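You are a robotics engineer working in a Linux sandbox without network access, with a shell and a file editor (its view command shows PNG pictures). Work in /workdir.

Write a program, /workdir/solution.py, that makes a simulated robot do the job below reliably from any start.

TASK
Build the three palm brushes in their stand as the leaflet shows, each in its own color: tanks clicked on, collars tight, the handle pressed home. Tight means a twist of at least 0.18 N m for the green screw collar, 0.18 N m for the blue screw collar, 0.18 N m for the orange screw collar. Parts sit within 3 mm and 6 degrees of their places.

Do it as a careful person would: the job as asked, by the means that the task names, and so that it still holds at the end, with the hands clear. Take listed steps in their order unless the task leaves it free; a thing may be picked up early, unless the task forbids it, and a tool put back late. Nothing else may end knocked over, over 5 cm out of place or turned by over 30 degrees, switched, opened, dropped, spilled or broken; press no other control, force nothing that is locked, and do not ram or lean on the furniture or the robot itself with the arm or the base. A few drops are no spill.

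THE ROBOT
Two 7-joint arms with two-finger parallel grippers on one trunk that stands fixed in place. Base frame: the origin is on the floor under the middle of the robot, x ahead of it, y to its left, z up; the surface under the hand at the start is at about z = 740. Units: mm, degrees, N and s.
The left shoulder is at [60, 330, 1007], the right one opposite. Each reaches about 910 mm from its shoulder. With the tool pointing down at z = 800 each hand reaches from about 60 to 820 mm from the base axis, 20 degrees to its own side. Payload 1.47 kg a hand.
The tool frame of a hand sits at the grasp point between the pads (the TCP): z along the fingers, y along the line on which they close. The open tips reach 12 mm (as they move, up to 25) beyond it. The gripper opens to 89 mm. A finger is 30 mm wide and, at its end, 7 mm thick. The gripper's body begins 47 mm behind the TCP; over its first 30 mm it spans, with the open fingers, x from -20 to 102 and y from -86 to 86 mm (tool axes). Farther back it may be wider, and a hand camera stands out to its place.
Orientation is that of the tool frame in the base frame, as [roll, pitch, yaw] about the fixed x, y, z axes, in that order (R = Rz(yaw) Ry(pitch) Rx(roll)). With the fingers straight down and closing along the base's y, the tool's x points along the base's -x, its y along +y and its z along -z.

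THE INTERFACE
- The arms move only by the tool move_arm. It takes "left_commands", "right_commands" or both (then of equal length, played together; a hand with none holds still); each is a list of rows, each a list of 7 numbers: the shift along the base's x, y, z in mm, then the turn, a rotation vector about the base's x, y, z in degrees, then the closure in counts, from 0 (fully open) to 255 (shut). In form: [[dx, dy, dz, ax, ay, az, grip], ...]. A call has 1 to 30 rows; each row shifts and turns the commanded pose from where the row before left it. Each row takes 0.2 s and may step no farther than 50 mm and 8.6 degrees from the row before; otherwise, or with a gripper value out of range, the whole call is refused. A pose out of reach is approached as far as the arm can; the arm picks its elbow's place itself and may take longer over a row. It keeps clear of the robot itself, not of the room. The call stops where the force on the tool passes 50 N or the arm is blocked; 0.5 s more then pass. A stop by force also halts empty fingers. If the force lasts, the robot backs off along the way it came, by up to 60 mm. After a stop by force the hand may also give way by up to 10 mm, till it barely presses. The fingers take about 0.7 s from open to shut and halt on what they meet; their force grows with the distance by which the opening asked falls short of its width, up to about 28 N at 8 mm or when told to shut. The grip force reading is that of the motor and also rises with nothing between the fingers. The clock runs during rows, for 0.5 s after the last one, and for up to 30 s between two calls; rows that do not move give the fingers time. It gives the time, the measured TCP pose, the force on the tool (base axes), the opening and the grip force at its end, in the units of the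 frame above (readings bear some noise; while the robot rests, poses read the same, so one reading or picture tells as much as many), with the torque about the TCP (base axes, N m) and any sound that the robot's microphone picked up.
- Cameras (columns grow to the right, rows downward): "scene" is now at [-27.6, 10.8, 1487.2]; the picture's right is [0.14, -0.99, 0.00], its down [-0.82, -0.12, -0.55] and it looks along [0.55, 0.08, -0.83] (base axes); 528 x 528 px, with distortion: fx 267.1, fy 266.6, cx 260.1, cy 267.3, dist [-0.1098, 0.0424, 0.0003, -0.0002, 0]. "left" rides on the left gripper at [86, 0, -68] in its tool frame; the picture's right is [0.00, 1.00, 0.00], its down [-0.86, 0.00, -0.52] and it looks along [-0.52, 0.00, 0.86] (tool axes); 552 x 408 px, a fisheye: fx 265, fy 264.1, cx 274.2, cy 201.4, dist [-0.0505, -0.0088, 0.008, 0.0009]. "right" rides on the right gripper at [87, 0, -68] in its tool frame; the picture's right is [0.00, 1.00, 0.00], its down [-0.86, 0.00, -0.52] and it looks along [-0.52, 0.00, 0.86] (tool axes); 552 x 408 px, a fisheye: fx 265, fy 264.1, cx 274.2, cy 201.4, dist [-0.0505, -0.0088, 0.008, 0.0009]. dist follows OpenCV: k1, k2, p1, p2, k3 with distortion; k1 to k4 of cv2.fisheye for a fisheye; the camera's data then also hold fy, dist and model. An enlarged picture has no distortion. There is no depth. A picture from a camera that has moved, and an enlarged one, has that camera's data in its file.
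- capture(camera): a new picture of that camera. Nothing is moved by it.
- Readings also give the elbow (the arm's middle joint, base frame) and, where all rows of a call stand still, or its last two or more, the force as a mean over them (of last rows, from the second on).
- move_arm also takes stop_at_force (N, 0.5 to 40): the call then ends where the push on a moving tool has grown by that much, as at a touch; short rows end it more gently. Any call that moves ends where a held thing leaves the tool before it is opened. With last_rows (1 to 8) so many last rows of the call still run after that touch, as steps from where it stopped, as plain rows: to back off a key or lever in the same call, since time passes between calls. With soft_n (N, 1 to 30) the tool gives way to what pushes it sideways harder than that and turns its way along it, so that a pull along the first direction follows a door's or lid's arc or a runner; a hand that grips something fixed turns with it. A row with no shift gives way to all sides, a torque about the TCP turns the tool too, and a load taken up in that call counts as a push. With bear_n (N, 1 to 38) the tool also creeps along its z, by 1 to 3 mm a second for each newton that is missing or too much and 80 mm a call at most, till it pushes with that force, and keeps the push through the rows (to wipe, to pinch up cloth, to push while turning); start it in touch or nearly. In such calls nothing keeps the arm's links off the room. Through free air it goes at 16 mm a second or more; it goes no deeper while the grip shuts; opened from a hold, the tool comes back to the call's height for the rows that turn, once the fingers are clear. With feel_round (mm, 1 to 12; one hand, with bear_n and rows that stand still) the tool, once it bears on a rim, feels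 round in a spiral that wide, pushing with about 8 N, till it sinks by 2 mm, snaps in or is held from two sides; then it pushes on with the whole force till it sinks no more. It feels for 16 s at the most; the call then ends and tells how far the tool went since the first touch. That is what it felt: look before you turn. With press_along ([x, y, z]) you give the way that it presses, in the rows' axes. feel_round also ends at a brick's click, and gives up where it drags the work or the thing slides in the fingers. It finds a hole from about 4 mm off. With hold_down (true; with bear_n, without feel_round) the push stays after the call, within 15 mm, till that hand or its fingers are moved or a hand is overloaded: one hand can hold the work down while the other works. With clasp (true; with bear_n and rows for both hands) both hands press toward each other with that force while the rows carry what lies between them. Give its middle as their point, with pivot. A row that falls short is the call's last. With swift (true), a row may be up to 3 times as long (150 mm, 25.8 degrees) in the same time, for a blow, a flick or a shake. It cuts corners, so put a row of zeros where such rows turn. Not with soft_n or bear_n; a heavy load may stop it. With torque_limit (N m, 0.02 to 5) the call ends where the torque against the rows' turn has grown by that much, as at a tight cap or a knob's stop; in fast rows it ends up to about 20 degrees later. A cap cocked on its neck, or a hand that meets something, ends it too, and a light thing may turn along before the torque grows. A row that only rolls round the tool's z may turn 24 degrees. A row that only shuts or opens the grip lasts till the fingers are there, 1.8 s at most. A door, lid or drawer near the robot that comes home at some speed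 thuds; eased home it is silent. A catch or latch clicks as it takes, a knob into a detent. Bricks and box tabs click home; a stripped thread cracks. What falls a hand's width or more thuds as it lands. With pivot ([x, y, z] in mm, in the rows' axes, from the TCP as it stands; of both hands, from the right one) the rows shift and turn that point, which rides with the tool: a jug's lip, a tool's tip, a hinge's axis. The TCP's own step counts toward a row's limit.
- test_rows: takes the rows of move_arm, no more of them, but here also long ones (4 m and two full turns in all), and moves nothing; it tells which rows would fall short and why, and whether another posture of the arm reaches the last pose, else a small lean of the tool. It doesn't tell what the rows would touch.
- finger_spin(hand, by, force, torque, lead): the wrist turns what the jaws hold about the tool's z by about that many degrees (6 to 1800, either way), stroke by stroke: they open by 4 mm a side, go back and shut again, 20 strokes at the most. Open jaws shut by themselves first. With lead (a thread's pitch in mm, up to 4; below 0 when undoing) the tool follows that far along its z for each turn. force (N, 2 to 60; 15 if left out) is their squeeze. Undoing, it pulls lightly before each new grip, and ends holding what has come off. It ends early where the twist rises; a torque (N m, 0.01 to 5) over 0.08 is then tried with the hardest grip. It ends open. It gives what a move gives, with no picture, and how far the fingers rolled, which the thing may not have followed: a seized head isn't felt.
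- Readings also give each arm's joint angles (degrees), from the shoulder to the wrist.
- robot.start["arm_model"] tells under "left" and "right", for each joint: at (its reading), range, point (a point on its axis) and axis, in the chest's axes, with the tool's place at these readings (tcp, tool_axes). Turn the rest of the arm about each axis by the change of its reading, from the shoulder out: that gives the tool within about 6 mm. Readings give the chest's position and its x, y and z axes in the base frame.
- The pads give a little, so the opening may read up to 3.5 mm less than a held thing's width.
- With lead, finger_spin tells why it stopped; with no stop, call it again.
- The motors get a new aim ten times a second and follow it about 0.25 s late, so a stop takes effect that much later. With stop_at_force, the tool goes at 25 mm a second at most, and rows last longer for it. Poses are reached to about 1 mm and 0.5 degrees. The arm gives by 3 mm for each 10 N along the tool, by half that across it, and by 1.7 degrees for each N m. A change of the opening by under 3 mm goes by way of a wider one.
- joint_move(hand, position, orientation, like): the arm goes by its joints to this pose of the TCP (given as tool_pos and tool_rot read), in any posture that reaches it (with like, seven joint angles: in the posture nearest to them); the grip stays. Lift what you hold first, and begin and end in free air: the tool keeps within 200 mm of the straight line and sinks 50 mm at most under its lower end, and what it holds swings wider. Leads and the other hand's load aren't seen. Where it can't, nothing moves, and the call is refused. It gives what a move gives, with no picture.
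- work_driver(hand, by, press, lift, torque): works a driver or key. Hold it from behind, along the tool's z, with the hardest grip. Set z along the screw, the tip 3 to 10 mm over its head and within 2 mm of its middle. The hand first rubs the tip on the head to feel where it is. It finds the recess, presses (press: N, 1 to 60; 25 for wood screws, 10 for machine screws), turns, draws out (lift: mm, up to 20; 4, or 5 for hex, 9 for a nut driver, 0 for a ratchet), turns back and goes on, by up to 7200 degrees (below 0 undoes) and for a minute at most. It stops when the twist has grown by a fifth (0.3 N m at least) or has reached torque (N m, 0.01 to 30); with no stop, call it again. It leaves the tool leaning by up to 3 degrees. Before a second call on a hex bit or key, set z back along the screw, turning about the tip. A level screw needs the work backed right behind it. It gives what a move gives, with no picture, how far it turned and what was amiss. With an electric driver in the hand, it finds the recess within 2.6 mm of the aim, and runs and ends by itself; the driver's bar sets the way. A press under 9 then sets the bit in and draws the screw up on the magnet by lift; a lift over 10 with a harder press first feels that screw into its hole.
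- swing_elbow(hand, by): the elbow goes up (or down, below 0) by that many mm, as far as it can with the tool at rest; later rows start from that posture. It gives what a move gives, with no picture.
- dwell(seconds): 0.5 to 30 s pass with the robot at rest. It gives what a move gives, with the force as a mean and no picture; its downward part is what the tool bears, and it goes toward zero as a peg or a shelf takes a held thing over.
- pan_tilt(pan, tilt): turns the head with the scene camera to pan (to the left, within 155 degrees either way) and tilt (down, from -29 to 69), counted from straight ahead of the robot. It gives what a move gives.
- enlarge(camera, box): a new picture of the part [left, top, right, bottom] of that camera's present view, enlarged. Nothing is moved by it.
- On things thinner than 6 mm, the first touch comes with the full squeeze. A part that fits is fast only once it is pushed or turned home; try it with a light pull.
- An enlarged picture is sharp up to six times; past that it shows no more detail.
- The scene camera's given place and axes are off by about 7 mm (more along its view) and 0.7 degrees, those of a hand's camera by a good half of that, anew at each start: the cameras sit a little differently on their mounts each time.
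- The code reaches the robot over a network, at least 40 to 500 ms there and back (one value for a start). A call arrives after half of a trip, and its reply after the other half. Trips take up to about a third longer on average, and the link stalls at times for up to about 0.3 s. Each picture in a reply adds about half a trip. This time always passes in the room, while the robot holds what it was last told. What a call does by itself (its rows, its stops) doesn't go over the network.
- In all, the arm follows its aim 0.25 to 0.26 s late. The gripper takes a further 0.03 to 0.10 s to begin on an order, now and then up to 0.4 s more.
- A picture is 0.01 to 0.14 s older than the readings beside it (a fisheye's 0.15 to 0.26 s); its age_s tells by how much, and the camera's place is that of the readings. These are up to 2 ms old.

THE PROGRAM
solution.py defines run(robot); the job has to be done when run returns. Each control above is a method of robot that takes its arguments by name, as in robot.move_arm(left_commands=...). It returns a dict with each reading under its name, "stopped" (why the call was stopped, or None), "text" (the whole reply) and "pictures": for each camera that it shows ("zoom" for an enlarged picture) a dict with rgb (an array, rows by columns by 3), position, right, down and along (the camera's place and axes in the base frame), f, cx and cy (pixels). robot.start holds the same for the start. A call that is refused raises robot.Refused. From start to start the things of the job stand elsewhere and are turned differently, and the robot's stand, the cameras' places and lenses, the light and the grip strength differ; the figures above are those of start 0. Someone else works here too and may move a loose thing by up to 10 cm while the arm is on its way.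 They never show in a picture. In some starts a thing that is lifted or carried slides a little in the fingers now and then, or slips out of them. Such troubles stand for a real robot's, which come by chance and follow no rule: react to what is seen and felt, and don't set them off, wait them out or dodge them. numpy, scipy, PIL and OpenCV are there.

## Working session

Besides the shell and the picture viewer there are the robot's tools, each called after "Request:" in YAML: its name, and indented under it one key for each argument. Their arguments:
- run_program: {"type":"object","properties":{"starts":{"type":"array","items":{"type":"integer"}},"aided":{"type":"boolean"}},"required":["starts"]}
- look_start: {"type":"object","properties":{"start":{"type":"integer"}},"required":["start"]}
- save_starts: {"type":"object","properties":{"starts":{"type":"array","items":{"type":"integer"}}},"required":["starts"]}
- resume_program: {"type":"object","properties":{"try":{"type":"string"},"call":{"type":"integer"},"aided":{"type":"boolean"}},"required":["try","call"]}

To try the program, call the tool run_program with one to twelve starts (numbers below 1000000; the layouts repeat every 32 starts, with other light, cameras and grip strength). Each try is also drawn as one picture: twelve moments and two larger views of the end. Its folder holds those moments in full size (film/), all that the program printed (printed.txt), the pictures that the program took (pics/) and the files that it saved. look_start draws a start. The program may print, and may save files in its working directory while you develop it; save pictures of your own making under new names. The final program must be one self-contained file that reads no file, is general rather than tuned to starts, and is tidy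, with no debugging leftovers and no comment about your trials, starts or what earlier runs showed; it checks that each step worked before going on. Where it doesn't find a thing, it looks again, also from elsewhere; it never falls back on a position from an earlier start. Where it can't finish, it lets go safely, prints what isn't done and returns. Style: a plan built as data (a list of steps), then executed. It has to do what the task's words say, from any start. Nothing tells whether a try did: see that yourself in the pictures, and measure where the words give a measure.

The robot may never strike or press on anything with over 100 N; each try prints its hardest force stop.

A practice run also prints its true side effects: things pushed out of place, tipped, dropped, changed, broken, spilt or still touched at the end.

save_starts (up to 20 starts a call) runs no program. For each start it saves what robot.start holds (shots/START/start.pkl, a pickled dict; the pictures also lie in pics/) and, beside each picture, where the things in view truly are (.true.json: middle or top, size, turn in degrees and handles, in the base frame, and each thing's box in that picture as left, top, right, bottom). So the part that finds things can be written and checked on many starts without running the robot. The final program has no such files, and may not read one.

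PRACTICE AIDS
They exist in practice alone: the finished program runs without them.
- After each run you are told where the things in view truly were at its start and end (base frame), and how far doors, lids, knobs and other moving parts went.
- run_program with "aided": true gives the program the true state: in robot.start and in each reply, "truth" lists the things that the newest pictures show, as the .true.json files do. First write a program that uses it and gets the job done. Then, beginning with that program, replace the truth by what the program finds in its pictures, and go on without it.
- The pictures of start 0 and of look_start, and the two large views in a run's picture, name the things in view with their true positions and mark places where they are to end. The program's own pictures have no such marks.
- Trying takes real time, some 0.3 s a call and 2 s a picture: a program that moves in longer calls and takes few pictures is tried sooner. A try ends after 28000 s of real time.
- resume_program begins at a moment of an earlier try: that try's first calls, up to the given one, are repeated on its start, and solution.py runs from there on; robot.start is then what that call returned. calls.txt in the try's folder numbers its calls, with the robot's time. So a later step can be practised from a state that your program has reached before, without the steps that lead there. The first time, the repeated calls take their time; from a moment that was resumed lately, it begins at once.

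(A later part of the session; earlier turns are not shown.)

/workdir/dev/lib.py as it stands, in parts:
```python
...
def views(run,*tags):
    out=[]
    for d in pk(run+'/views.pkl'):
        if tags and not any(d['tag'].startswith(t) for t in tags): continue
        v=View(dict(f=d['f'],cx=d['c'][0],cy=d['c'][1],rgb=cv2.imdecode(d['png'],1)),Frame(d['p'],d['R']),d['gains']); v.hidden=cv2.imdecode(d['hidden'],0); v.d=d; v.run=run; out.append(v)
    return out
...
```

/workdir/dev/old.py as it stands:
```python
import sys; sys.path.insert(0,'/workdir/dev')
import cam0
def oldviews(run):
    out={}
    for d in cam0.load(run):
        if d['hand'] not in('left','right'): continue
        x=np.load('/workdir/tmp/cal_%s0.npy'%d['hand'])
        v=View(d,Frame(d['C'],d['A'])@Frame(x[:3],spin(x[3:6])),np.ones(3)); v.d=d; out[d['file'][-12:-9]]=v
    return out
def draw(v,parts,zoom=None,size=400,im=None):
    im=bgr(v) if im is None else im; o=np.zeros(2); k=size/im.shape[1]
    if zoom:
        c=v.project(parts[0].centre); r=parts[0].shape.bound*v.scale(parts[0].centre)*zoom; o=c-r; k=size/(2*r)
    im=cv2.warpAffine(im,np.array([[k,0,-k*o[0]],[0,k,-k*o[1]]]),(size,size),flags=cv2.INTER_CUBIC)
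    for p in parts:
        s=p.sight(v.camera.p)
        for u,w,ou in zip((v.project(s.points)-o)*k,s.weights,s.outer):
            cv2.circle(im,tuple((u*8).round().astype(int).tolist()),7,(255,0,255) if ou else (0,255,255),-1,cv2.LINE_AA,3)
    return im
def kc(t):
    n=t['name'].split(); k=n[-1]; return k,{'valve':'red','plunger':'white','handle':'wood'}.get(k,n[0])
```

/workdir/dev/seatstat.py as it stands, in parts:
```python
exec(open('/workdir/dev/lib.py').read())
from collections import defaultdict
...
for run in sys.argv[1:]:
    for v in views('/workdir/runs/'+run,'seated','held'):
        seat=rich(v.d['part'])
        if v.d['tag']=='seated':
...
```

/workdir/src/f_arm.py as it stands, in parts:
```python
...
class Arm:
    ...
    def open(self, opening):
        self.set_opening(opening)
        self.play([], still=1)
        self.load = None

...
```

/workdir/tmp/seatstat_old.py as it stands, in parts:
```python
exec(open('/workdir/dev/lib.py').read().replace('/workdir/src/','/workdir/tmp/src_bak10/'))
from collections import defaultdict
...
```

```bash
cd /workdir && cat runs/040_start59/printed.txt; cat src/j_job.py
```

```text
put in the valve of the orange brush: joint_move was refused: it found no way there; nothing moved
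put in the collar of the green brush: the right hand met something
All three brushes are built and the handle is home.
# ------------------------------------------------------------------ the work

PITCH = 3.0
COLLAR_TRAVEL = 5.0
PRESS_FORCE = 18.0
TWIST_AIM = 0.45            # well above the 0.18 N m asked for
HOLD_Z, HOLD_LEAN, HOLD_DEPTH = PLATE_Z + 49, 78.0, 14.0
TURN_LEAN, TURN_SWING = 8.0, 16.0


class Job:
    """The steps of the plan."""

    def __init__(self, robot):
        self.link = Link(robot)
        self.arms = [Arm(self.link, side) for side in ("left", "right")]
        self.scout = Scout(self.link, self.arms)
        self.done = set()
        self.taken_at = None    # the tool's frame where the last part was picked up

    @property
    def bench(self):
        return self.scout.bench

    def bring(self, arm, tool, opening, *then):
        """Take an empty hand to the standoff of a tool frame, if there is a way."""
        route = arm.route(standoff(tool), self.scout.obstacles(arm), opening, (tool, *then))
        if route:
            arm.set_opening(opening)
            arm.travel(route)
        return bool(route)

    def approach(self, part, grasps):
        """Go to the first grasp of a loose part that can be reached. Gives the part as seen there and the grasp."""
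        for looks in itertools.count():
            options, nearest = itertools.tee(itertools.islice(grasps(part), 12))
            for grasp in nearest if looks else ():
                there, here = standoff(grasp.tool), grasp.arm.aim
                if norm(there.p - here.p) < 15 and norm(rotvec(there.R @ here.R.T)) < 20:
                    return part, grasp
            for grasp in options:
                arm = grasp.arm
                if grasp.blind and not looks:
                    arm = next(self.scout.hovering(part.centre, 200), arm)
                    break
                self.scout.make_way(arm)
                if self.bring(arm, grasp.tool, grasp.opening, grasp.tool.shifted(grasp.way)):
                    if grasp.blind or looks > 2:
                        return part, grasp
                    break
            else:
                return part, None
            part = self.scout.examine(arm, part)

    def set_aside(self, arm, away=0):
        """Put the held part on a free spot, turned as it is, or else back where it came from."""
        load = arm.load.at(arm.aim @ arm.load.frame)
        spots = self.bench.free_spots(load.centre + away)
        tools = [arm.aim.shifted(spot - [*load.centre[:2], load.bottom]) for spot in spots]
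        for tool in tools * load.shape.round + [self.taken_at]:
            route = arm.route(tool.shifted(UP * LIFT), self.scout.obstacles(arm), then=(tool, standoff(tool)))
            if route:
                arm.travel(route)
                break
        else:
            arm.feel_way(tool.shifted(UP * LIFT))
        arm.trim(tool.shifted(UP * LIFT))
        arm.shift(-UP * (LIFT + 3), step=3, stop_at_force=4)
        self.bench.loose.append(arm.load.at(arm.tool @ arm.load.frame))
        arm.back_off()

    def drag(self, part, grasp):
        """Press lightly on a part and pull it along."""
        arm = grasp.arm
        arm.close_in(grasp.tool.shifted(UP * 3))
        unloaded = arm.force[2]
        for _ in range(10):
            if arm.force[2] < unloaded + 2:
                arm.shift(-UP * 0.7, still=3)
        arm.shift(grasp.way, step=4, stop_at_force=7)
        arm.shift(UP * 5, still=3)
        arm.back_off()
        self.bench.loose.remove(part)
        self.scout.search_round(part.centre + grasp.way, 90, 220, sides=2)
        if any(map(part.matches, self.bench.loose)):
            arm.barred.append(standoff(grasp.tool))
            raise Trouble(f"the {part} did not follow the fingers")

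    def to_be_moved(self, part):
        """A part that cannot be grasped properly, and after it the neighbours that keep the hands from it."""
        def frees(*gone):
            planner = Planner(self.bench.without(gone), self.arms, part)
            return any(planner.any_grasps(part)) or any(planner.drags(part))

        near = [other for other in self.bench.loose
                if (other.shape.round or other.tilt > 80) and norm(other.centre - part.centre) < 130]
        near.sort(key=lambda other: norm(other.centre - part.centre))
        return (list(filter(frees, near)) or near) if frees(*near) else []

    def free_up(self, part):
        """Move a part that cannot be grasped properly, or else one of its neighbours."""
        bench = self.bench
        for other in self.to_be_moved(part):
            planner = Planner(bench, self.arms, other)
            other, grasp = self.approach(other, planner.any_grasps)
            if grasp:
                self.grip(other, grasp)
                return self.set_aside(grasp.arm, 4 * (other.centre - part.centre))
            other, grasp = self.approach(other, planner.drags)
            if grasp:
                return self.drag(other, grasp)
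        bench.loose = [other for other in bench.loose if not other.overlaps(part)]
        self.scout.mirages.append(part)
        raise Trouble(f"there is no way to grasp the {part}")

    def grip(self, part, grasp):
        arm = grasp.arm
        arm.set_opening(grasp.opening)
        arm.move(standoff(grasp.tool))
        arm.close_in(grasp.tool)
        self.taken_at = arm.tool
        arm.shut()
        self.bench.loose.remove(part)
        if not -3.5 < arm.opening - grasp.width < 2.5:
            arm.open(grasp.opening)
            arm.barred.append(standoff(grasp.tool))
            raise Trouble(f"the fingers missed the {part}")
        held = part.at(self.taken_at.inverse() @ part.frame)
        arm.load = held.shifted(-held.waist * [0, 1, 0]).facing(vec(0, -1, 0))
        if arm.shift(UP * LIFT, step=10):
            raise Trouble(f"the {part} did not come along")
        arm.engaged = False

    def measure_load(self, arm):
        tool = arm.tool
        part = arm.load.at(tool @ arm.load.frame)
        if arm.opening < 6:
            raise Trouble(f"the {part} slipped out")
        found = in_fingers(arm.look(part.centre, part.shape.bound + 18), tool, part)
        if found.score < 0.25:
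            raise Trouble(f"the {part} is not seen in the fingers")
        arm.load = found.at(tool.inverse() @ found.frame).facing(vec(0, -1, 0))

    def put(self, planner, arm):
        """Put the held part in its seat or, failing that, down in a better way. Gives how it was put."""
        held_up = 0
        for carried in range(8):
            placing = next(planner.placings(arm), None)
            if placing is None or placing.purpose != "seat" and not carried:
                arm.in_vain.append((arm.load.kind, arm.load.frame.axis))
            if placing is None:
                raise Trouble(f"there is no place for the {arm.load}")
            if not attempt(f"carry the {arm.load}", arm.travel, placing.route):
                self.measure_load(arm)
                continue
            self.measure_load(arm)
            tool = placing.goal.frame @ arm.load.frame.inverse()
            if norm(tool.p - placing.tool.p) > 3 or norm(rotvec(tool.R @ placing.tool.R.T)) > 4:
                continue
            arm.move(Frame([*tool.p[:2], arm.aim.p[2]], tool.R))
            hover = arm.aim
            if self.insert(arm, tool, placing.fitting, held_up > 0) if placing.fitting else self.set_down(arm, tool):
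                arm.back_off(still=3)
                return placing
            arm.move(hover, step=10, still=3)
            self.measure_load(arm)
            held_up += 1
            if held_up > (2 if placing.fitting else 0):
                break
        raise Trouble(f"the {arm.load} does not go down")

    def set_down(self, arm, tool):
        """Lower the load till it stands on the ground. Gives whether it got that far."""
        if not arm.move(tool.shifted(UP * 6), step=5, stop_at_force=4, still=1):
            arm.trim(tool.shifted(UP * 6), within=0.8)
            arm.shift(-UP * 7.5, step=2.5, stop_at_force=4, still=1)
        return arm.tool.p[2] - tool.p[2] < 5

    def insert(self, arm, tool, fitting, by_feel):
        """Lower the load into its place, the hand going to this tool frame. Gives whether it went in."""

        def is_in():
            return self.link.snapped if fitting.snaps else arm.tool.p[2] - tool.p[2] < 2.2

        entry = fitting.mouth - fitting.seat - fitting.drop + 4
        self.link.snapped = None if fitting.snaps else self.link.snapped
        if arm.move(tool.shifted(UP * entry), step=5, stop_at_force=4, still=1):
            return is_in()
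        arm.trim(tool.shifted(UP * entry))
        stopped = arm.shift(-UP * (entry + fitting.push), step=2.5, stop_at_force=fitting.force, still=1)
        if not stopped and not is_in():
            onward = vec(*np.clip(0.25 * arm.force[:2], -1, 1), -5 if fitting.snaps else -2.5)
            arm.shift(onward, step=2.5, stop_at_force=fitting.force / 2, still=1)
        if by_feel and not is_in() and arm.opening > 6:
            arm.play([], still=3, bear_n=fitting.force, feel_round=3, press_along=[0, 0, -1])
        return is_in()

    def install(self, kind, brush):
        bench = self.bench
        for _ in range(7):
            seat = bench.seat(kind, brush)
            if not any(str(part) == str(seat) for part in bench.loose):
                self.scout.survey()
            alike = [part for part in bench.loose if str(part) == str(seat)]
            if not alike:
                self.check(*COLORS)
                raise Trouble(f"the {seat} was not found")
            planner = Planner(bench, self.arms, seat)
            alike.sort(key=lambda part: norm(part.centre - seat.centre) + 5 * part.tilt)
            part = next((part for part in alike if any(planner.grasps(part))), alike[0])
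            part, grasp = self.approach(part, planner.grasps)
            if grasp is None:
                self.free_up(part)
                continue
            self.grip(part, grasp)
            placing = self.put(planner, grasp.arm)
            if placing.purpose != "seat":
                bench.loose.append(placing.goal)
                bench.stops.append(placing.goal.centre)
                continue
            part = self.scout.seated(grasp.arm, seat)
            if part is None:
                raise Trouble(f"the {seat} does not sit right")
            bench.built[kind, brush] = part
            for arm in self.arms:
                arm.in_vain, arm.barred = [], []
            return
        raise Trouble(f"the {seat} could not be set upright")

    def reach_over(self, part):
        """Bring the open fingers of the nearer hand down on both sides of a part in the stand."""
        band = part.fitting.bands[0]
        place = part.frame.p + UP * (max(band.low + 3, band.high - 18) + tip_reach(band.width))
        for arm in sorted(self.arms, key=lambda arm: norm(part.centre - arm.shoulder)):
            self.scout.make_way(arm)
            tools = [Frame(place, axes @ skewed(0)) for axes in end_frames("seat", part)]
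            for tool in sorted(tools, key=arm.effort):
                if (room_for(self.bench.blocks(), tool, band.width + 4, band.width + 10) > 0
                        and self.bring(arm, tool, band.width + 10)):
                    arm.close_in(tool)
                    return arm, tool
        raise Trouble(f"the {part} is out of reach")

    def press(self, part):
        """Grip a part in the stand and push it down."""
        arm, _ = self.reach_over(part)
        arm.shut()
        arm.shift(-UP * 14, step=2, stop_at_force=PRESS_FORCE, still=1)
        arm.back_off(still=3)
        return arm

    def click(self, brush):
        """Press a tank or the handle home again that has not been heard to snap, or has popped off since."""
        top = [part for part in self.bench.stack(brush) if part.shape.radius > 20][-1]
        if not self.scout.seated(self.press(top), top):
            raise Trouble(f"the {top} does not go down")
        self.bench.clicked[brush] = True

    def screw(self, brush):
        """Run a collar down its thread, pressing it so that the brush stays still."""
        collar = self.bench.built["collar", brush]
        down = collar.shifted(UP * (collar.fitting.seat - COLLAR_TRAVEL - collar.bottom))
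        width, travel = collar.fitting.bands[0].width, collar.bottom - down.bottom
        arm, grip = self.reach_over(collar)
        turned = 0
        while turned < travel / PITCH * 360 - 30:
            arm.roll(arm.roll_room(1))
            arm.trim(Frame(grip.p - UP * min(turned / 360 * PITCH, travel), arm.aim.R), within=0.6)
            arm.shut()
            if abs(arm.opening - width) > 2.5:
                raise Trouble(f"the fingers missed the {collar}")
            stroke = arm.roll_room(-1)
            if arm.roll(-stroke, wait=3, bear_n=5):
                raise Trouble(f"the {collar} does not turn")
            turned += stroke
            arm.open(width + 10)
        arm.roll(arm.roll_room(1) / 2)
        arm.back_off(still=3)
        self.bench.built["collar", brush] = down
        if not self.scout.seated(arm, down):
            self.bench.built["collar", brush] = collar
            raise Trouble(f"the {collar} did not go down")

    def hold_tank(self, arm, tool):
        """Close on a tank, in the gap between the brush head and the collar."""
        width = FITTINGS["tank"].bands[0].width
        arm.close_in(tool)
        for _ in range(4):
            arm.trim(tool)
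            arm.open(width + 9)
            arm.set_opening(width - 2)
            arm.play([], still=3)
            excess = arm.opening - width
            if excess < 0.8:
                arm.shut()
                return
            arm.open(width + 15)
            tool = tool.shifted(UP * (1.5 if excess > 4.5 else -1.5))
        raise Trouble("the tank cannot be held")

    def tighten(self, brush):
        """One hand holds the tank from the side while the other one turns the collar tight."""
        bench, collar = self.bench, self.bench.built["collar", brush]
        turner, holder = sorted(self.arms, key=lambda arm: norm(collar.centre - arm.shoulder))
        width, ahead = collar.fitting.bands[0].width, bench.stand.yaw
        axis = (collar.centre + bench.built["head", brush].centre) / 2
        hold = Frame([*axis[:2], HOLD_Z], downward(ahead, HOLD_LEAN, ahead)) @ Frame([0, 0, -HOLD_DEPTH])
        grip = Frame([*axis[:2], collar.bottom + 3.5], downward(ahead, TURN_LEAN, ahead + 180))
        grip = grip @ Frame([0, 0, -tip_reach(width)])
        first, last = (grip.turned(UP * way * TURN_SWING, axis) for way in (1, -1))
        self.scout.park(turner)
        if not self.bring(holder, hold, 62):
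            raise Trouble(f"the {brush} tank is out of reach")
        self.hold_tank(holder, hold)
        if not self.bring(turner, first, width + 11, last):
            raise Trouble(f"the {collar} is out of reach")
        twist = 0
        for _ in range(25):
            turner.close_in(first)
            turner.shut()
            turned = 0
            while twist < TWIST_AIM and turned < 2 * TURN_SWING:
                step = 2 if twist > 0.1 else 4
                turner.play([turner.aim.turned(-UP * step, axis)], still=1)
                twist, turned = turner.twist, turned + step
            if twist >= TWIST_AIM:
                break
            turner.open(width + 11)
        turner.back_off()
        holder.back_off(still=2)
        seated = self.scout.seated(turner, collar)
        self.scout.park(turner, holder)
        if twist < TWIST_AIM or not seated:
            raise Trouble(f"the {collar} did not get tight")

    def clear_hands(self):
        """Put down what the hands hold and take them out of the way."""
        arms = sorted(self.arms, key=lambda arm: -arm.aim.p[2])
        for arm in arms:
            if arm.load and arm.play([], still=3) is None and arm.opening < 6:
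                arm.open(20)
            if arm.load:
                self.set_aside(arm)
            elif arm.engaged:
                arm.back_off()
        self.scout.park(*arms)

    def check(self, *brushes):
        """Look at the stand and at what is built in it."""
        self.scout.follow_stand()
        for brush in brushes:
            self.scout.inspect(brush)

    def recover(self, step):
        """After trouble, clear the hands and look at what may have changed."""
        self.clear_hands()
        if step.arguments:
            self.check(*[step.brush] * (step.action is not Job.install or bool(self.bench.missing())))

    def is_done(self, step):
        if step.action is Job.install:
            return bool(self.bench) and step.arguments in self.bench.built
        if step.action is Job.click:
            return bool(self.bench) and self.bench.clicked.get(step.brush)
        return step in self.done

    def do(self, step):
        self.link.snapped = None
        try:
            step.action(self, *step.arguments)
            self.done.add(step)
        finally:
            if self.link.snapped is not None:
                self.bench.clicked[step.brush] = self.link.snapped


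# ------------------------------------------------------------------ the plan

ATTEMPTS = 8


class Step(namedtuple("Step", "words action arguments", defaults=[()])):
    def __str__(self):
        return self.words.format(*self.arguments)

    @property
    def brush(self):
        return next((argument for argument in self.arguments if argument in COLORS), None)

    def needs(self, earlier):
        return None in (self.brush, earlier.brush) or self.brush == earlier.brush


PLAN = [
    Step("find the stand", lambda job: job.scout.find_stand()),
    Step("calibrate the left camera", lambda job: job.scout.calibrate("left")),
    Step("calibrate the right camera", lambda job: job.scout.calibrate("right")),
    Step("calibrate the head camera", lambda job: job.scout.calibrate_head()),
    Step("survey the parts", lambda job: job.scout.survey()),
    *(Step("put in the {} of the {} brush", Job.install, (kind, brush)) for kind in STACK[:3] for brush in COLORS),
    *(Step("click on the {} tank", Job.click, (brush,)) for brush in COLORS),
    *(Step("put in the {} of the {} brush", Job.install, (kind, brush)) for kind in STACK[3:] for brush in COLORS),
    *(Step("screw down the {} collar", Job.screw, (brush,)) for brush in COLORS),
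    *(Step("tighten the {} collar", Job.tighten, (brush,)) for brush in COLORS),
    Step("check the brushes", lambda job: job.check(*COLORS)),
    Step("put in the {}", Job.install, ("handle", None)),
    Step("press the handle home", Job.click, (None,)),
    Step("check the handle", lambda job: job.check(None)),
]


def run(robot):
    job, attempts = Job(robot), Counter()
    while True:
        left = [step for step in PLAN if not job.is_done(step)]
        step = next((step for i, step in enumerate(left)
                     if attempts[step] < ATTEMPTS and not any(map(step.needs, left[:i]))), None)
        if step is None:
            break
        attempts[step] += 1
        if not attempt(step, job.do, step) and not any(attempt("recover", job.recover, step) for _ in range(3)):
            break
    attempt("clear the hands", job.clear_hands)
    print("Not done: " + "; ".join(map(str, left)) if left else "All three brushes are built and the handle is home.")
```

```bash
cd /workdir && pkill -f seatstat; python3 - <<'EOF'
s=open('dev/seatstat.py').read()
s=s.replace("    for v in views('/workdir/runs/'+run,'seated','held'):\n","    V=views('/workdir/runs/'+run,'seated','held')\n    while V:\n        v=V.pop(0)\n")
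open('dev/seatstat.py','w').write(s)
open('tmp/seatstat_old.py','w').write(s.replace("exec(open('/workdir/dev/lib.py').read())","exec(open('/workdir/dev/lib.py').read().replace('/workdir/src/','/workdir/tmp/src_bak10/'))"))
EOF
R="031_start104 031_start106 033_start161"; python3 dev/seatstat.py $R > tmp/seat_new.txt 2>&1 & python3 tmp/seatstat_old.py $R > tmp/seat_old.txt 2>&1; wait; diff tmp/seat_old.txt tmp/seat_new.txt; tail -14 tmp/seat_new.txt
```

```text
1,2c1,2
< 031_start104 347 white plunger [-3.9  0.1  4.9] 0.4311956465244293
< 031_start104 350 white plunger [-3.   0.4  5.1] 0.3642561435699463
---
> 031_start104 347 white plunger [-3.9  0.1  4.9] 0.43143513798713684
> 031_start104 350 white plunger [-3.   0.4  5.1] 0.36440762877464294
12c12
< 031_start104 680 green collar [6.8 6.9 0.4 0.2] ([559.0, 82.0, 838.0], 0)
---
> 031_start104 680 green collar [6.8 6.8 0.4 0.2] ([559.0, 82.0, 838.0], 0)
19c19
< 031_start106 362 white plunger [ 0.7  0.8 -5.6  8.4] None
---
> 031_start106 362 white plunger [ 0.7  0.7 -0.   4.1] None
22,24c22,24
< 031_start106 549 orange button [ 2.   0.  -2.2] 0.4696769416332245
< 031_start106 556 orange button [ 2.3  0.8 -2.6] 0.4487128257751465
< 031_start106 559 orange button [ 1.8  0.7 -2.5] 0.4571142792701721
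---
> 031_start106 549 orange button [ 2.   0.  -2.2] 0.4697176218032837
> 031_start106 556 orange button [ 2.3  0.8 -2.6] 0.44889914989471436
> 031_start106 559 orange button [ 1.8  0.7 -2.5] 0.4572356343269348
38,39c38,39
< 033_start161 334 green button [-1.3 -0.   0.9] 0.4756775200366974
< 033_start161 356 blue button [ 0.8  0.1 -1.3] 0.6612700819969177
---
> 033_start161 334 green button [-1.3 -0.   0.9] 0.47580498456954956
> 033_start161 356 blue button [ 0.8  0.1 -1.3] 0.66120845079422
58c58
< ('seated', 'button') 10 mean [8.4 8.4 0.5 1.5] min [ 7.9  8.  -0.5  0.7] max [8.9 8.9 4.2 1.8]
---
> ('seated', 'button') 10 mean [8.4 8.4 0.5 1.5] min [ 7.9  8.1 -0.5  0.7] max [8.9 8.9 4.2 1.8]
62c62
< ('seated', 'plunger') 12 mean [6.8 6.8 1.5 1.6] min [ 0.6  0.5 -5.6  0.1] max [9.4 9.4 7.1 8.4]
---
> ('seated', 'plunger') 12 mean [6.8 6.7 2.  1.2] min [ 0.6  0.5 -0.   0.1] max [9.4 9.3 7.1 6.1]
033_start161 631 orange collar [6.6 6.5 0.5 0.3] None
('held', 'button') 11 mean [ 5.   0.5  0.2 -0.7  0.6 -0.4  0.5] min [ 4.5 -1.3 -0.  -2.6 -1.4 -1.6 -0.9] max [6.6 2.3 0.8 0.9 2.7 0.2 1.9]
('held', 'collar') 10 mean [ 7.2 -0.4  0.2  0.4 -0.1 -0.4 -0.3] min [ 6.6 -1.3 -0.2 -0.2 -0.4 -1.1 -0.7] max [7.8 0.1 0.7 0.7 0.5 0.2 0.6]
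('held', 'head') 9 mean [ 6.9 -0.2  0.3 -0.1 -0.3 -0.2  0.1] min [ 6.6 -0.6 -0.1 -0.7 -0.8 -0.8 -0.4] max [7.2 0.3 0.9 0.3 0.2 0.3 0.7]
('held', 'plunger') 13 mean [ 6.1 -0.7  0.2  0.8  0.6 -0.1 -0.3] min [ 3.6 -3.9 -0.6 -0.6 -0.9 -0.7 -2.1] max [7.9 0.6 1.1 5.1 6.  0.5 0.7]
('held', 'tank') 8 mean [ 6.1  0.3  0.2 -0.3  0.2 -0.3  0.2] min [ 5.6 -0.4 -0.1 -1.  -0.6 -0.8 -0.4] max [ 7.3  1.2  0.4  0.4  0.9 -0.   0.8]
('held', 'valve') 9 mean [ 6.4 -0.4  0.2  0.  -0.3  0.1 -0. ] min [ 6.  -1.4 -0.4 -0.6 -1.1 -0.5 -0.5] max [8.  0.2 0.7 0.5 0.6 0.9 0.6]
('seated', 'button') 10 mean [8.4 8.4 0.5 1.5] min [ 7.9  8.1 -0.5  0.7] max [8.9 8.9 4.2 1.8]
('seated', 'collar') 36 mean [6.9 6.9 0.4 0.4] min [ 6.3  6.2 -0.5  0.1] max [9.1 9.4 1.1 1.8]
('seated', 'handle') 9 mean [ 4.6  4.6 -0.1  0.8] min [ 0.2  0.2 -0.9  0.1] max [8.3 8.4 0.9 2.7]
('seated', 'head') 9 mean [ 8.6  8.6 -0.2  0.2] min [ 8.3  8.3 -0.5  0.1] max [8.9 8.9 0.1 0.4]
('seated', 'plunger') 12 mean [6.8 6.7 2.  1.2] min [ 0.6  0.5 -0.   0.1] max [9.4 9.3 7.1 6.1]
('seated', 'tank') 10 mean [8.3 8.4 0.1 0.7] min [ 8.2  8.2 -0.6  0.6] max [8.6 8.7 1.  0.8]
('seated', 'valve') 9 mean [9.  9.  0.6 1. ] min [ 8.2  8.2 -0.6  0.5] max [9.4 9.4 1.4 1.3]
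```

```bash
cd /workdir && cat tools/pics.py; sed -n 25,400p src/f_arm.py | sed -n 215,420p
```

```text
# pics.py RUN a b [size]: contact sheet of the program's pictures with call numbers a..b
import sys,glob,cv2,numpy as np,os
run=sys.argv[1]; a,b=int(sys.argv[2]),int(sys.argv[3]); size=int(sys.argv[4]) if len(sys.argv)>4 else 200
fs=sorted((int(os.path.basename(f).split('_')[0]),f) for f in glob.glob(f'/workdir/runs/{run}/pics/*_zoom.png'))
ims=[]
for n,f in fs:
    if a<=n<=b:
        im=cv2.resize(cv2.imread(f),(size,size),interpolation=cv2.INTER_AREA); cv2.putText(im,str(n),(3,14),0,.5,(0,0,0),3); cv2.putText(im,str(n),(3,14),0,.5,(0,255,255),1); ims.append(im)
c=min(len(ims),1600//size); ims+=[np.zeros_like(ims[0])]*(-len(ims)%c)
cv2.imwrite('/workdir/tmp/m.png',np.vstack([np.hstack(ims[i:i+c]) for i in range(0,len(ims),c)]))

class Arm:
    """One arm with its hand: readings, moves by rows, and routes around obstacles."""

    def __init__(self, link, side):
        self.link, self.side = link, side
        start = link.robot.start
        chest = Frame(start["chest position"], np.array(start["chest axes"]).T)
        self.chain = Chain(start["arm_model"][side], chest)
        self.shoulder = self.chain.points[0]
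        self.outward = np.sign(self.shoulder[1])
        self.rest = Frame([300, 520 * self.outward, TABLE_Z + 290], downward(10 * self.outward))
        self.eye = Eye(link, side, start["pictures"][side])
        self.mount = self.tool.inverse() @ Eye.given(self.eye.lens)
        self.aim = self.tool    # where the rows so far have sent the tool
        self.closure = 0
        self.load = None        # the part in the fingers, in the tool's frame
        self.engaged = False    # whether the fingers are down among things
        self.stiff = False      # whether a move by the joints has just been refused
        self.barred = []        # tool frames that have lately led to trouble
        self.in_vain = []       # holds, as kind and axis of the part, in which it found no way to the seat

    def reading(self, name):
        return self.link.readings[f"{self.side}_{name}"]

    @property
    def tool(self):
        turn = Rotation.from_euler("xyz", self.reading("tool_rot"), degrees=True)
        return Frame(self.reading("tool_pos"), turn.as_matrix())

    @property
    def joints(self):
        return vec(*self.reading("joint angles"))

    @property
    def opening(self):
        return self.reading("gripper_width")

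    @property
    def force(self):
        return vec(*self.reading("contact_force"))

    @property
    def twist(self):
        return self.reading("ft_torque")[2]

    @property
    def rests(self):
        return norm(self.aim.p - self.rest.p) < 25

    def bearing(self, point):
        return heading(point - self.shoulder)

    def winding(self, tool):
        """About how far the wrist is rolled from its middle in this tool frame."""
        return wrap(lean_and_yaw(tool.R)[1] - self.bearing(tool.p - 270 * tool.axis))

    def effort(self, tool):
        """How little a tool frame suits the arm, coming from where it is."""
        winding, reach = self.winding(tool), norm(tool.p - 250 * tool.axis - self.shoulder)
        return (0.3 * angle(tool.axis, -UP) + 0.03 * abs(winding - self.winding(self.aim)) + 0.03 * abs(winding)
                + 0.02 * norm(tool.p - self.shoulder) + 0.15 * max(280 - reach, 0, reach - 660))

    def reaches(self, first, *then, at_ease=False):
        other_shoulder = self.shoulder * [1, -1, 1]
        if norm((first.p - 270 * first.axis - other_shoulder)[:2]) < 220:
            return False
        if any(norm(first.p - frame.p) < 40 and norm(rotvec(first.R @ frame.R.T)) < 25 for frame in self.barred):
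            return False
        return any(self.chain.follow(joints, then) is not None for joints in self.chain.postures(first)
                   if Chain.natural(joints) or not at_ease)

    def look(self, point, radius):
        """A view from the hand's camera, with the hand itself left out."""
        tool, y, tip = self.tool, self.opening / 2 - 0.7, tip_reach(self.opening)
        view = self.eye.look(tool @ self.mount, point, radius)
        view.hide(tool.out(lattice([-24, 24], [-54, 54], [-45, -60])[:, :3]))
        finger = np.vstack([lattice([-14, 14], [y, y + 13], [tip]), lattice([-14, 14], [y, y + 26], [-45])])
        for side in (1, -1):
            view.hide(tool.out(finger[:, :3] * [1, side, 1]))
        return view

    def commands(self, path):
        rows = [np.r_[b.p - a.p, rotvec(b.R @ a.R.T)] for a, b in zip([self.aim, *path], path)]
        return {f"{self.side}_commands": [row.round(4).tolist() + [self.closure] for row in rows]}

    def can_follow(self, path):
        """Whether the robot itself expects the tool to get through these frames."""
        text = self.link("test_rows", **self.commands(path[::-1 - len(path) // MAX_ROWS][::-1]))["text"]
        shortfalls = re.findall(r"short by ([\d.]+) mm and ([\d.]+) degrees", text)
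        return all(float(by) < 2.5 for shortfall in shortfalls for by in shortfall)

    def play(self, path, still=0, **options):
        """Send the tool through these frames, one a row. Gives why it stopped, if it did."""
        path = list(path)
        path += [path[-1] if path else self.aim] * still
        for first in range(0, len(path), MAX_ROWS):
            frames = path[first:first + MAX_ROWS]
            reply = self.link("move_arm", **self.commands(frames), **options)
            short = norm(self.tool.p - frames[-1].p) + norm(rotvec(self.tool.R @ frames[-1].R.T))
            short *= "swift" in options
            stopped = reply["stopped"] or (OUT_OF_REACH if OUT_OF_REACH in reply["text"] or short > 20 else None)
            self.aim = self.tool if stopped or short > 3 or "bear_n" in options else frames[-1]
            if stopped:
                return stopped
        return None

    def move(self, goal, step=20.0, turn=8.0, **options):
        return self.play(sweep(self.aim, goal, step, turn), **options)

    def shift(self, by, **options):
        return self.move(self.aim.shifted(by), **options)

    def roll_room(self, way):
        """How far the wrist can roll: seen from above, to the left (way 1) or to the right (way -1)."""
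        sense = way * np.sign(self.chain.forward(self.joints)[2][6, 2])
        return min(self.chain.high[6], -self.chain.low[6]) - 10 - sense * self.joints[6]

    def roll(self, by, wait=0, **options):
        """Turn the upright hand about its own axis, after so many rows at rest."""
        turns = np.linspace(0, by, int(abs(by) / 22) + 2)[1:]
        return self.play([self.aim] * wait + [Frame(self.aim.p, self.aim.R @ spin(-UP * turn)) for turn in turns],
                         **options)

    def trim(self, goal, within=0.4, rounds=4):
        """Work off the small error that a move leaves; with a load, the error at its foot."""
        point = self.load.frame.p if self.load else np.zeros(3)
        miss = goal.out(point) - self.tool.out(point)
        for _ in range(rounds):
            if norm(miss[:2]) > within or abs(miss[2]) > 2 * within:
                self.shift(miss * min(0.8, 3 / norm(miss)), still=1)
                miss = goal.out(point) - self.tool.out(point)
        self.aim = Frame(goal.p - miss, self.aim.R)

    def set_opening(self, opening):
        """Ask for this opening with the next rows."""
        self.closure = int(np.clip(round(252 - 2.83 * opening), 0, SHUT))

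    def open(self, opening):
        self.set_opening(opening)
        self.play([], still=1)
        self.load = None

    def shut(self):
        self.closure = SHUT
        self.play([], still=1)

    def close_in(self, tool):
        """Go the last stretch to a tool frame, stopping at a touch."""
        self.engaged = True
        if self.move(tool, step=5, stop_at_force=5, still=1):
            self.barred.append(standoff(tool))
            raise Trouble(f"the {self.side} hand met something")
        self.trim(tool, within=0.7)

    def back_off(self, still=0):
        """Let go and draw the fingers back."""
        if self.closure == SHUT:
            self.open(self.opening + 10)
        self.move(standoff(self.aim), still=still)
        self.engaged = False
```

```bash
cd /workdir && ls runs/040_start59/pics | grep zoom.png | tr '\n' ' ' | sed 's/_zoom.png//g'; python3 tools/pics.py 040_start59 380 560 200
```

```text
006 007 008 012 016 019 023 026 031 041 047 051 061 064 068 072 075 079 080 081 082 083 084 1013 1020 1023 1026 1029 1032 1041 1052 1055 1058 107 123 129 140 152 156 168 179 182 194 203 206 215 226 230 239 249 252 264 492 501 511 521 525 533 544 547 555 566 571 583 591 595 603 611 615 626 635 641 649 659 662 671 677 688 698 702 710 720 728 738 746 749 757 760 763 772 780 783 790 799 802 812 822 848 867 888 923 971 
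```

View /workdir/tmp/m.png

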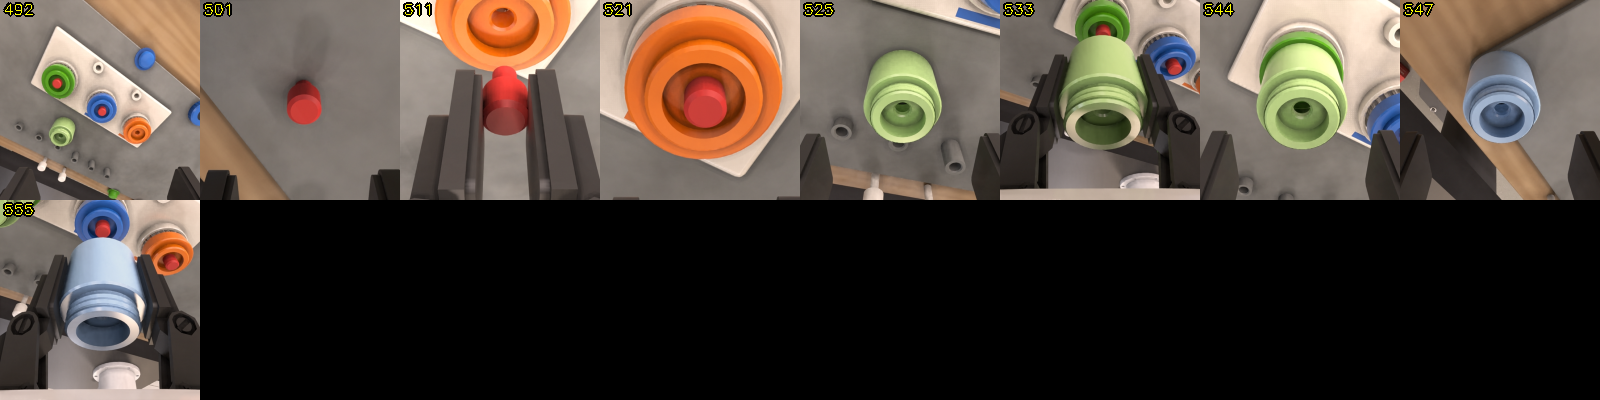

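```bash
cd /workdir && python3 tools/pics.py 040_start59 746 802 260; sed -n '255,470p' runs/040_start59/calls.txt | awk '{print $4}' | uniq -c | tr '\n' ';'; sed -n '255p;470p' runs/040_start59/calls.txt; sed -n '/    def route(self/,$p' src/f_arm.py; sed -n '/^class Router/,/^class Arm/p' src/f_arm.py
```

```text
    199 test_rows;      1 move_arm;      1 enlarge;      5 test_rows;      1 move_arm;      1 joint_move;      1 move_arm;      1 enlarge;      6 move_arm;255 326.8 s test_rows
470 402.3 s move_arm
    def route(self, goal, blocks, opening=None, then=()):
        """A clear way to goal from which the arm can also go through the frames in then, or None."""
        router, awkward = Router(self, goal, blocks, opening, list(then)), None
        for route, posture in router.routes():
            if route.first and not self.can_follow(route.first):
                continue
            if route.posture is None and not self.can_follow([*route.last, *then]):
                if self.can_follow(route.last[:len(route.last) // 2 + 1]):
                    self.barred.append(goal)
                    return None
            elif Chain.natural(posture) or self.load:
                return route
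            else:
                awkward = awkward or route
        return awkward

    def feel_way(self, goal):
        """Go slowly to a goal to which no route is known, stopping at a touch."""
        height = max(self.aim.p[2], goal.p[2]) + min(norm((goal.p - self.aim.p)[:2]), 120)
        corners = lifted(self.aim, height), lifted(goal, height), goal
        if any(self.move(corner, step=10, stop_at_force=4) for corner in corners):
            raise Trouble(f"the {self.side} hand met something")

    def travel(self, route, still=3):
        stopped = self.play(route.first, swift=True)
        if route.posture is not None and not stopped:
            turn = Rotation.from_matrix(route.last[0].R).as_euler("xyz", degrees=True)
            self.stiff = True
            stopped = self.link("joint_move", hand=self.side, position=route.last[0].p.tolist(),
                                orientation=turn.tolist(), like=route.posture.tolist())["stopped"]
            self.aim = self.tool
        stopped = stopped or self.play(route.last, still=still, swift=True)
        self.stiff = False
        if stopped == OUT_OF_REACH:
            self.barred.append(route.last[-1])
        if stopped:
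            raise Trouble(f"the {self.side} hand did not arrive: {stopped}")
class Router:
    """Searches for a way from where an arm is to a goal."""

    def __init__(self, arm, goal, blocks, opening, then):
        self.arm, self.chain, self.blocks, self.then = arm, arm.chain, blocks, then
        self.start, self.goal, self.balls = arm.aim, goal, arm.balls(opening)
        self.sag = -UP * (arm.load.slack if arm.load else 0)
        self.gaps = np.array([self.gap(end) for end in (self.start, goal)])
        self.long_way = abs(arm.winding(goal) - arm.winding(self.start)
                            + wrap(arm.bearing(goal.p) - arm.bearing(self.start.p))) > 180

    def gap(self, frame, *enough):
        return clearance(self.blocks, frame.shifted(self.sag), self.balls, *enough)

    def flies_high(self, frame):
        return np.min(frame.shifted(self.sag).out(self.balls[:, :3])[:, 2] - self.balls[:, 3]) >= CRUISE_Z

    def clear(self, *corners, **manner):
        """Whether these legs keep their distance; near the ends they may come as close as those are."""
        for a, b in zip(corners, corners[1:]):
            for frame in sweep(a, b, 20, 12, **manner):
                away = norm(frame.p[:2] - [self.start.p[:2], self.goal.p[:2]], axis=1)
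                need = min(16, *self.gaps - 1.5 + 0.1 * away)
                if away.min() > 40 and not self.flies_high(frame) or self.gap(frame, need + 1) < need:
                    return False
        return True

    def posture_after(self, joints, path):
        postures = self.chain.follow(joints, path)
        if postures and clearance(self.blocks, BASE, np.vstack([*map(self.chain.limb_balls, postures)]), 1) > 0:
            return postures[-1]
        return None

    def ways_out(self, end, height, upright):
        """Clear pairs of corners that lead from an end into free air."""
        axes = downward(lean_and_yaw(end.R)[1]) if upright else end.R
        homeward = (self.arm.shoulder + vec(400, 0, 0) - end.p) * [1, 1, 0]
        for first in (lifted(end, height), end.shifted(UP * 20), end.shifted(-50 * end.axis)):
            for share in (0, 0.3, 0.7) * self.clear(end, first):
                second = Frame(lifted(end, height).p + share * homeward, axes)
                if self.clear(first, second):
                    yield first, second

    def routes(self):
        """Routes, the simplest first, each with the posture in which it ends."""
        start, goal, top = self.start, self.goal, max(self.start.p[2], self.goal.p[2])
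        if self.gaps[1] < 1:
            return
        for bow in (0, 50, -50):
            for height in (0, top, top + 25, top + 60, top + 110, top + 170):
                a, b, manner = lifted(start, height), lifted(goal, height), dict(long_way=self.long_way, bow=bow)
                if self.clear(a, b, **manner) and self.clear(start, a) and self.clear(b, goal):
                    path = rows_through(start, a, b, goal, **manner)
                    posture = self.posture_after(self.arm.joints, path + self.then)
                    if posture is not None:
                        yield Route([], None, path), posture
                        break
        for upright, height in itertools.product((True, False), TABLE_Z + vec(190, 260, 340)):
            for corners in self.ways_out(start, height, upright):
                first = rows_through(start, *corners)
                joints = self.posture_after(self.arm.joints, first)
                if joints is not None:
                    for b, d in itertools.islice(self.ways_out(goal, height, upright), 5):
                        yield from self.crossings(first, joints, [d] + rows_through(d, b, goal))
                    break

    def crossings(self, first, joints, last):
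        """Routes that join two paths through free air."""
        for long_way in (self.long_way, not self.long_way):
            path = rows_through(first[-1], last[0], long_way=long_way) + last
            posture = self.posture_after(joints, path + self.then)
            if posture is not None and self.clear(first[-1], last[0], long_way=long_way):
                yield Route([], None, first + path), posture
        for posture in self.chain.postures(last[0]):
            ending = self.posture_after(posture, last + self.then)
            between = np.linspace(joints, posture, int(np.abs(posture - joints).sum() / 18) + 6)
            frames = [self.chain.forward(angles)[0] for angles in between]
            if ending is None or not all(self.gap(frame) > 25 and self.flies_high(frame)
                                         and clearance(self.blocks, BASE, self.chain.limb_balls(angles)) > 10
                                         for frame, angles in zip(frames, between)):
                continue
            if self.arm.load or self.arm.stiff:
                ending = self.posture_after(joints, frames + last + self.then)
                if ending is not None:
                    yield Route([], None, first + frames + last), ending
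            else:
                yield Route(first, posture, last), posture


class Arm:
```

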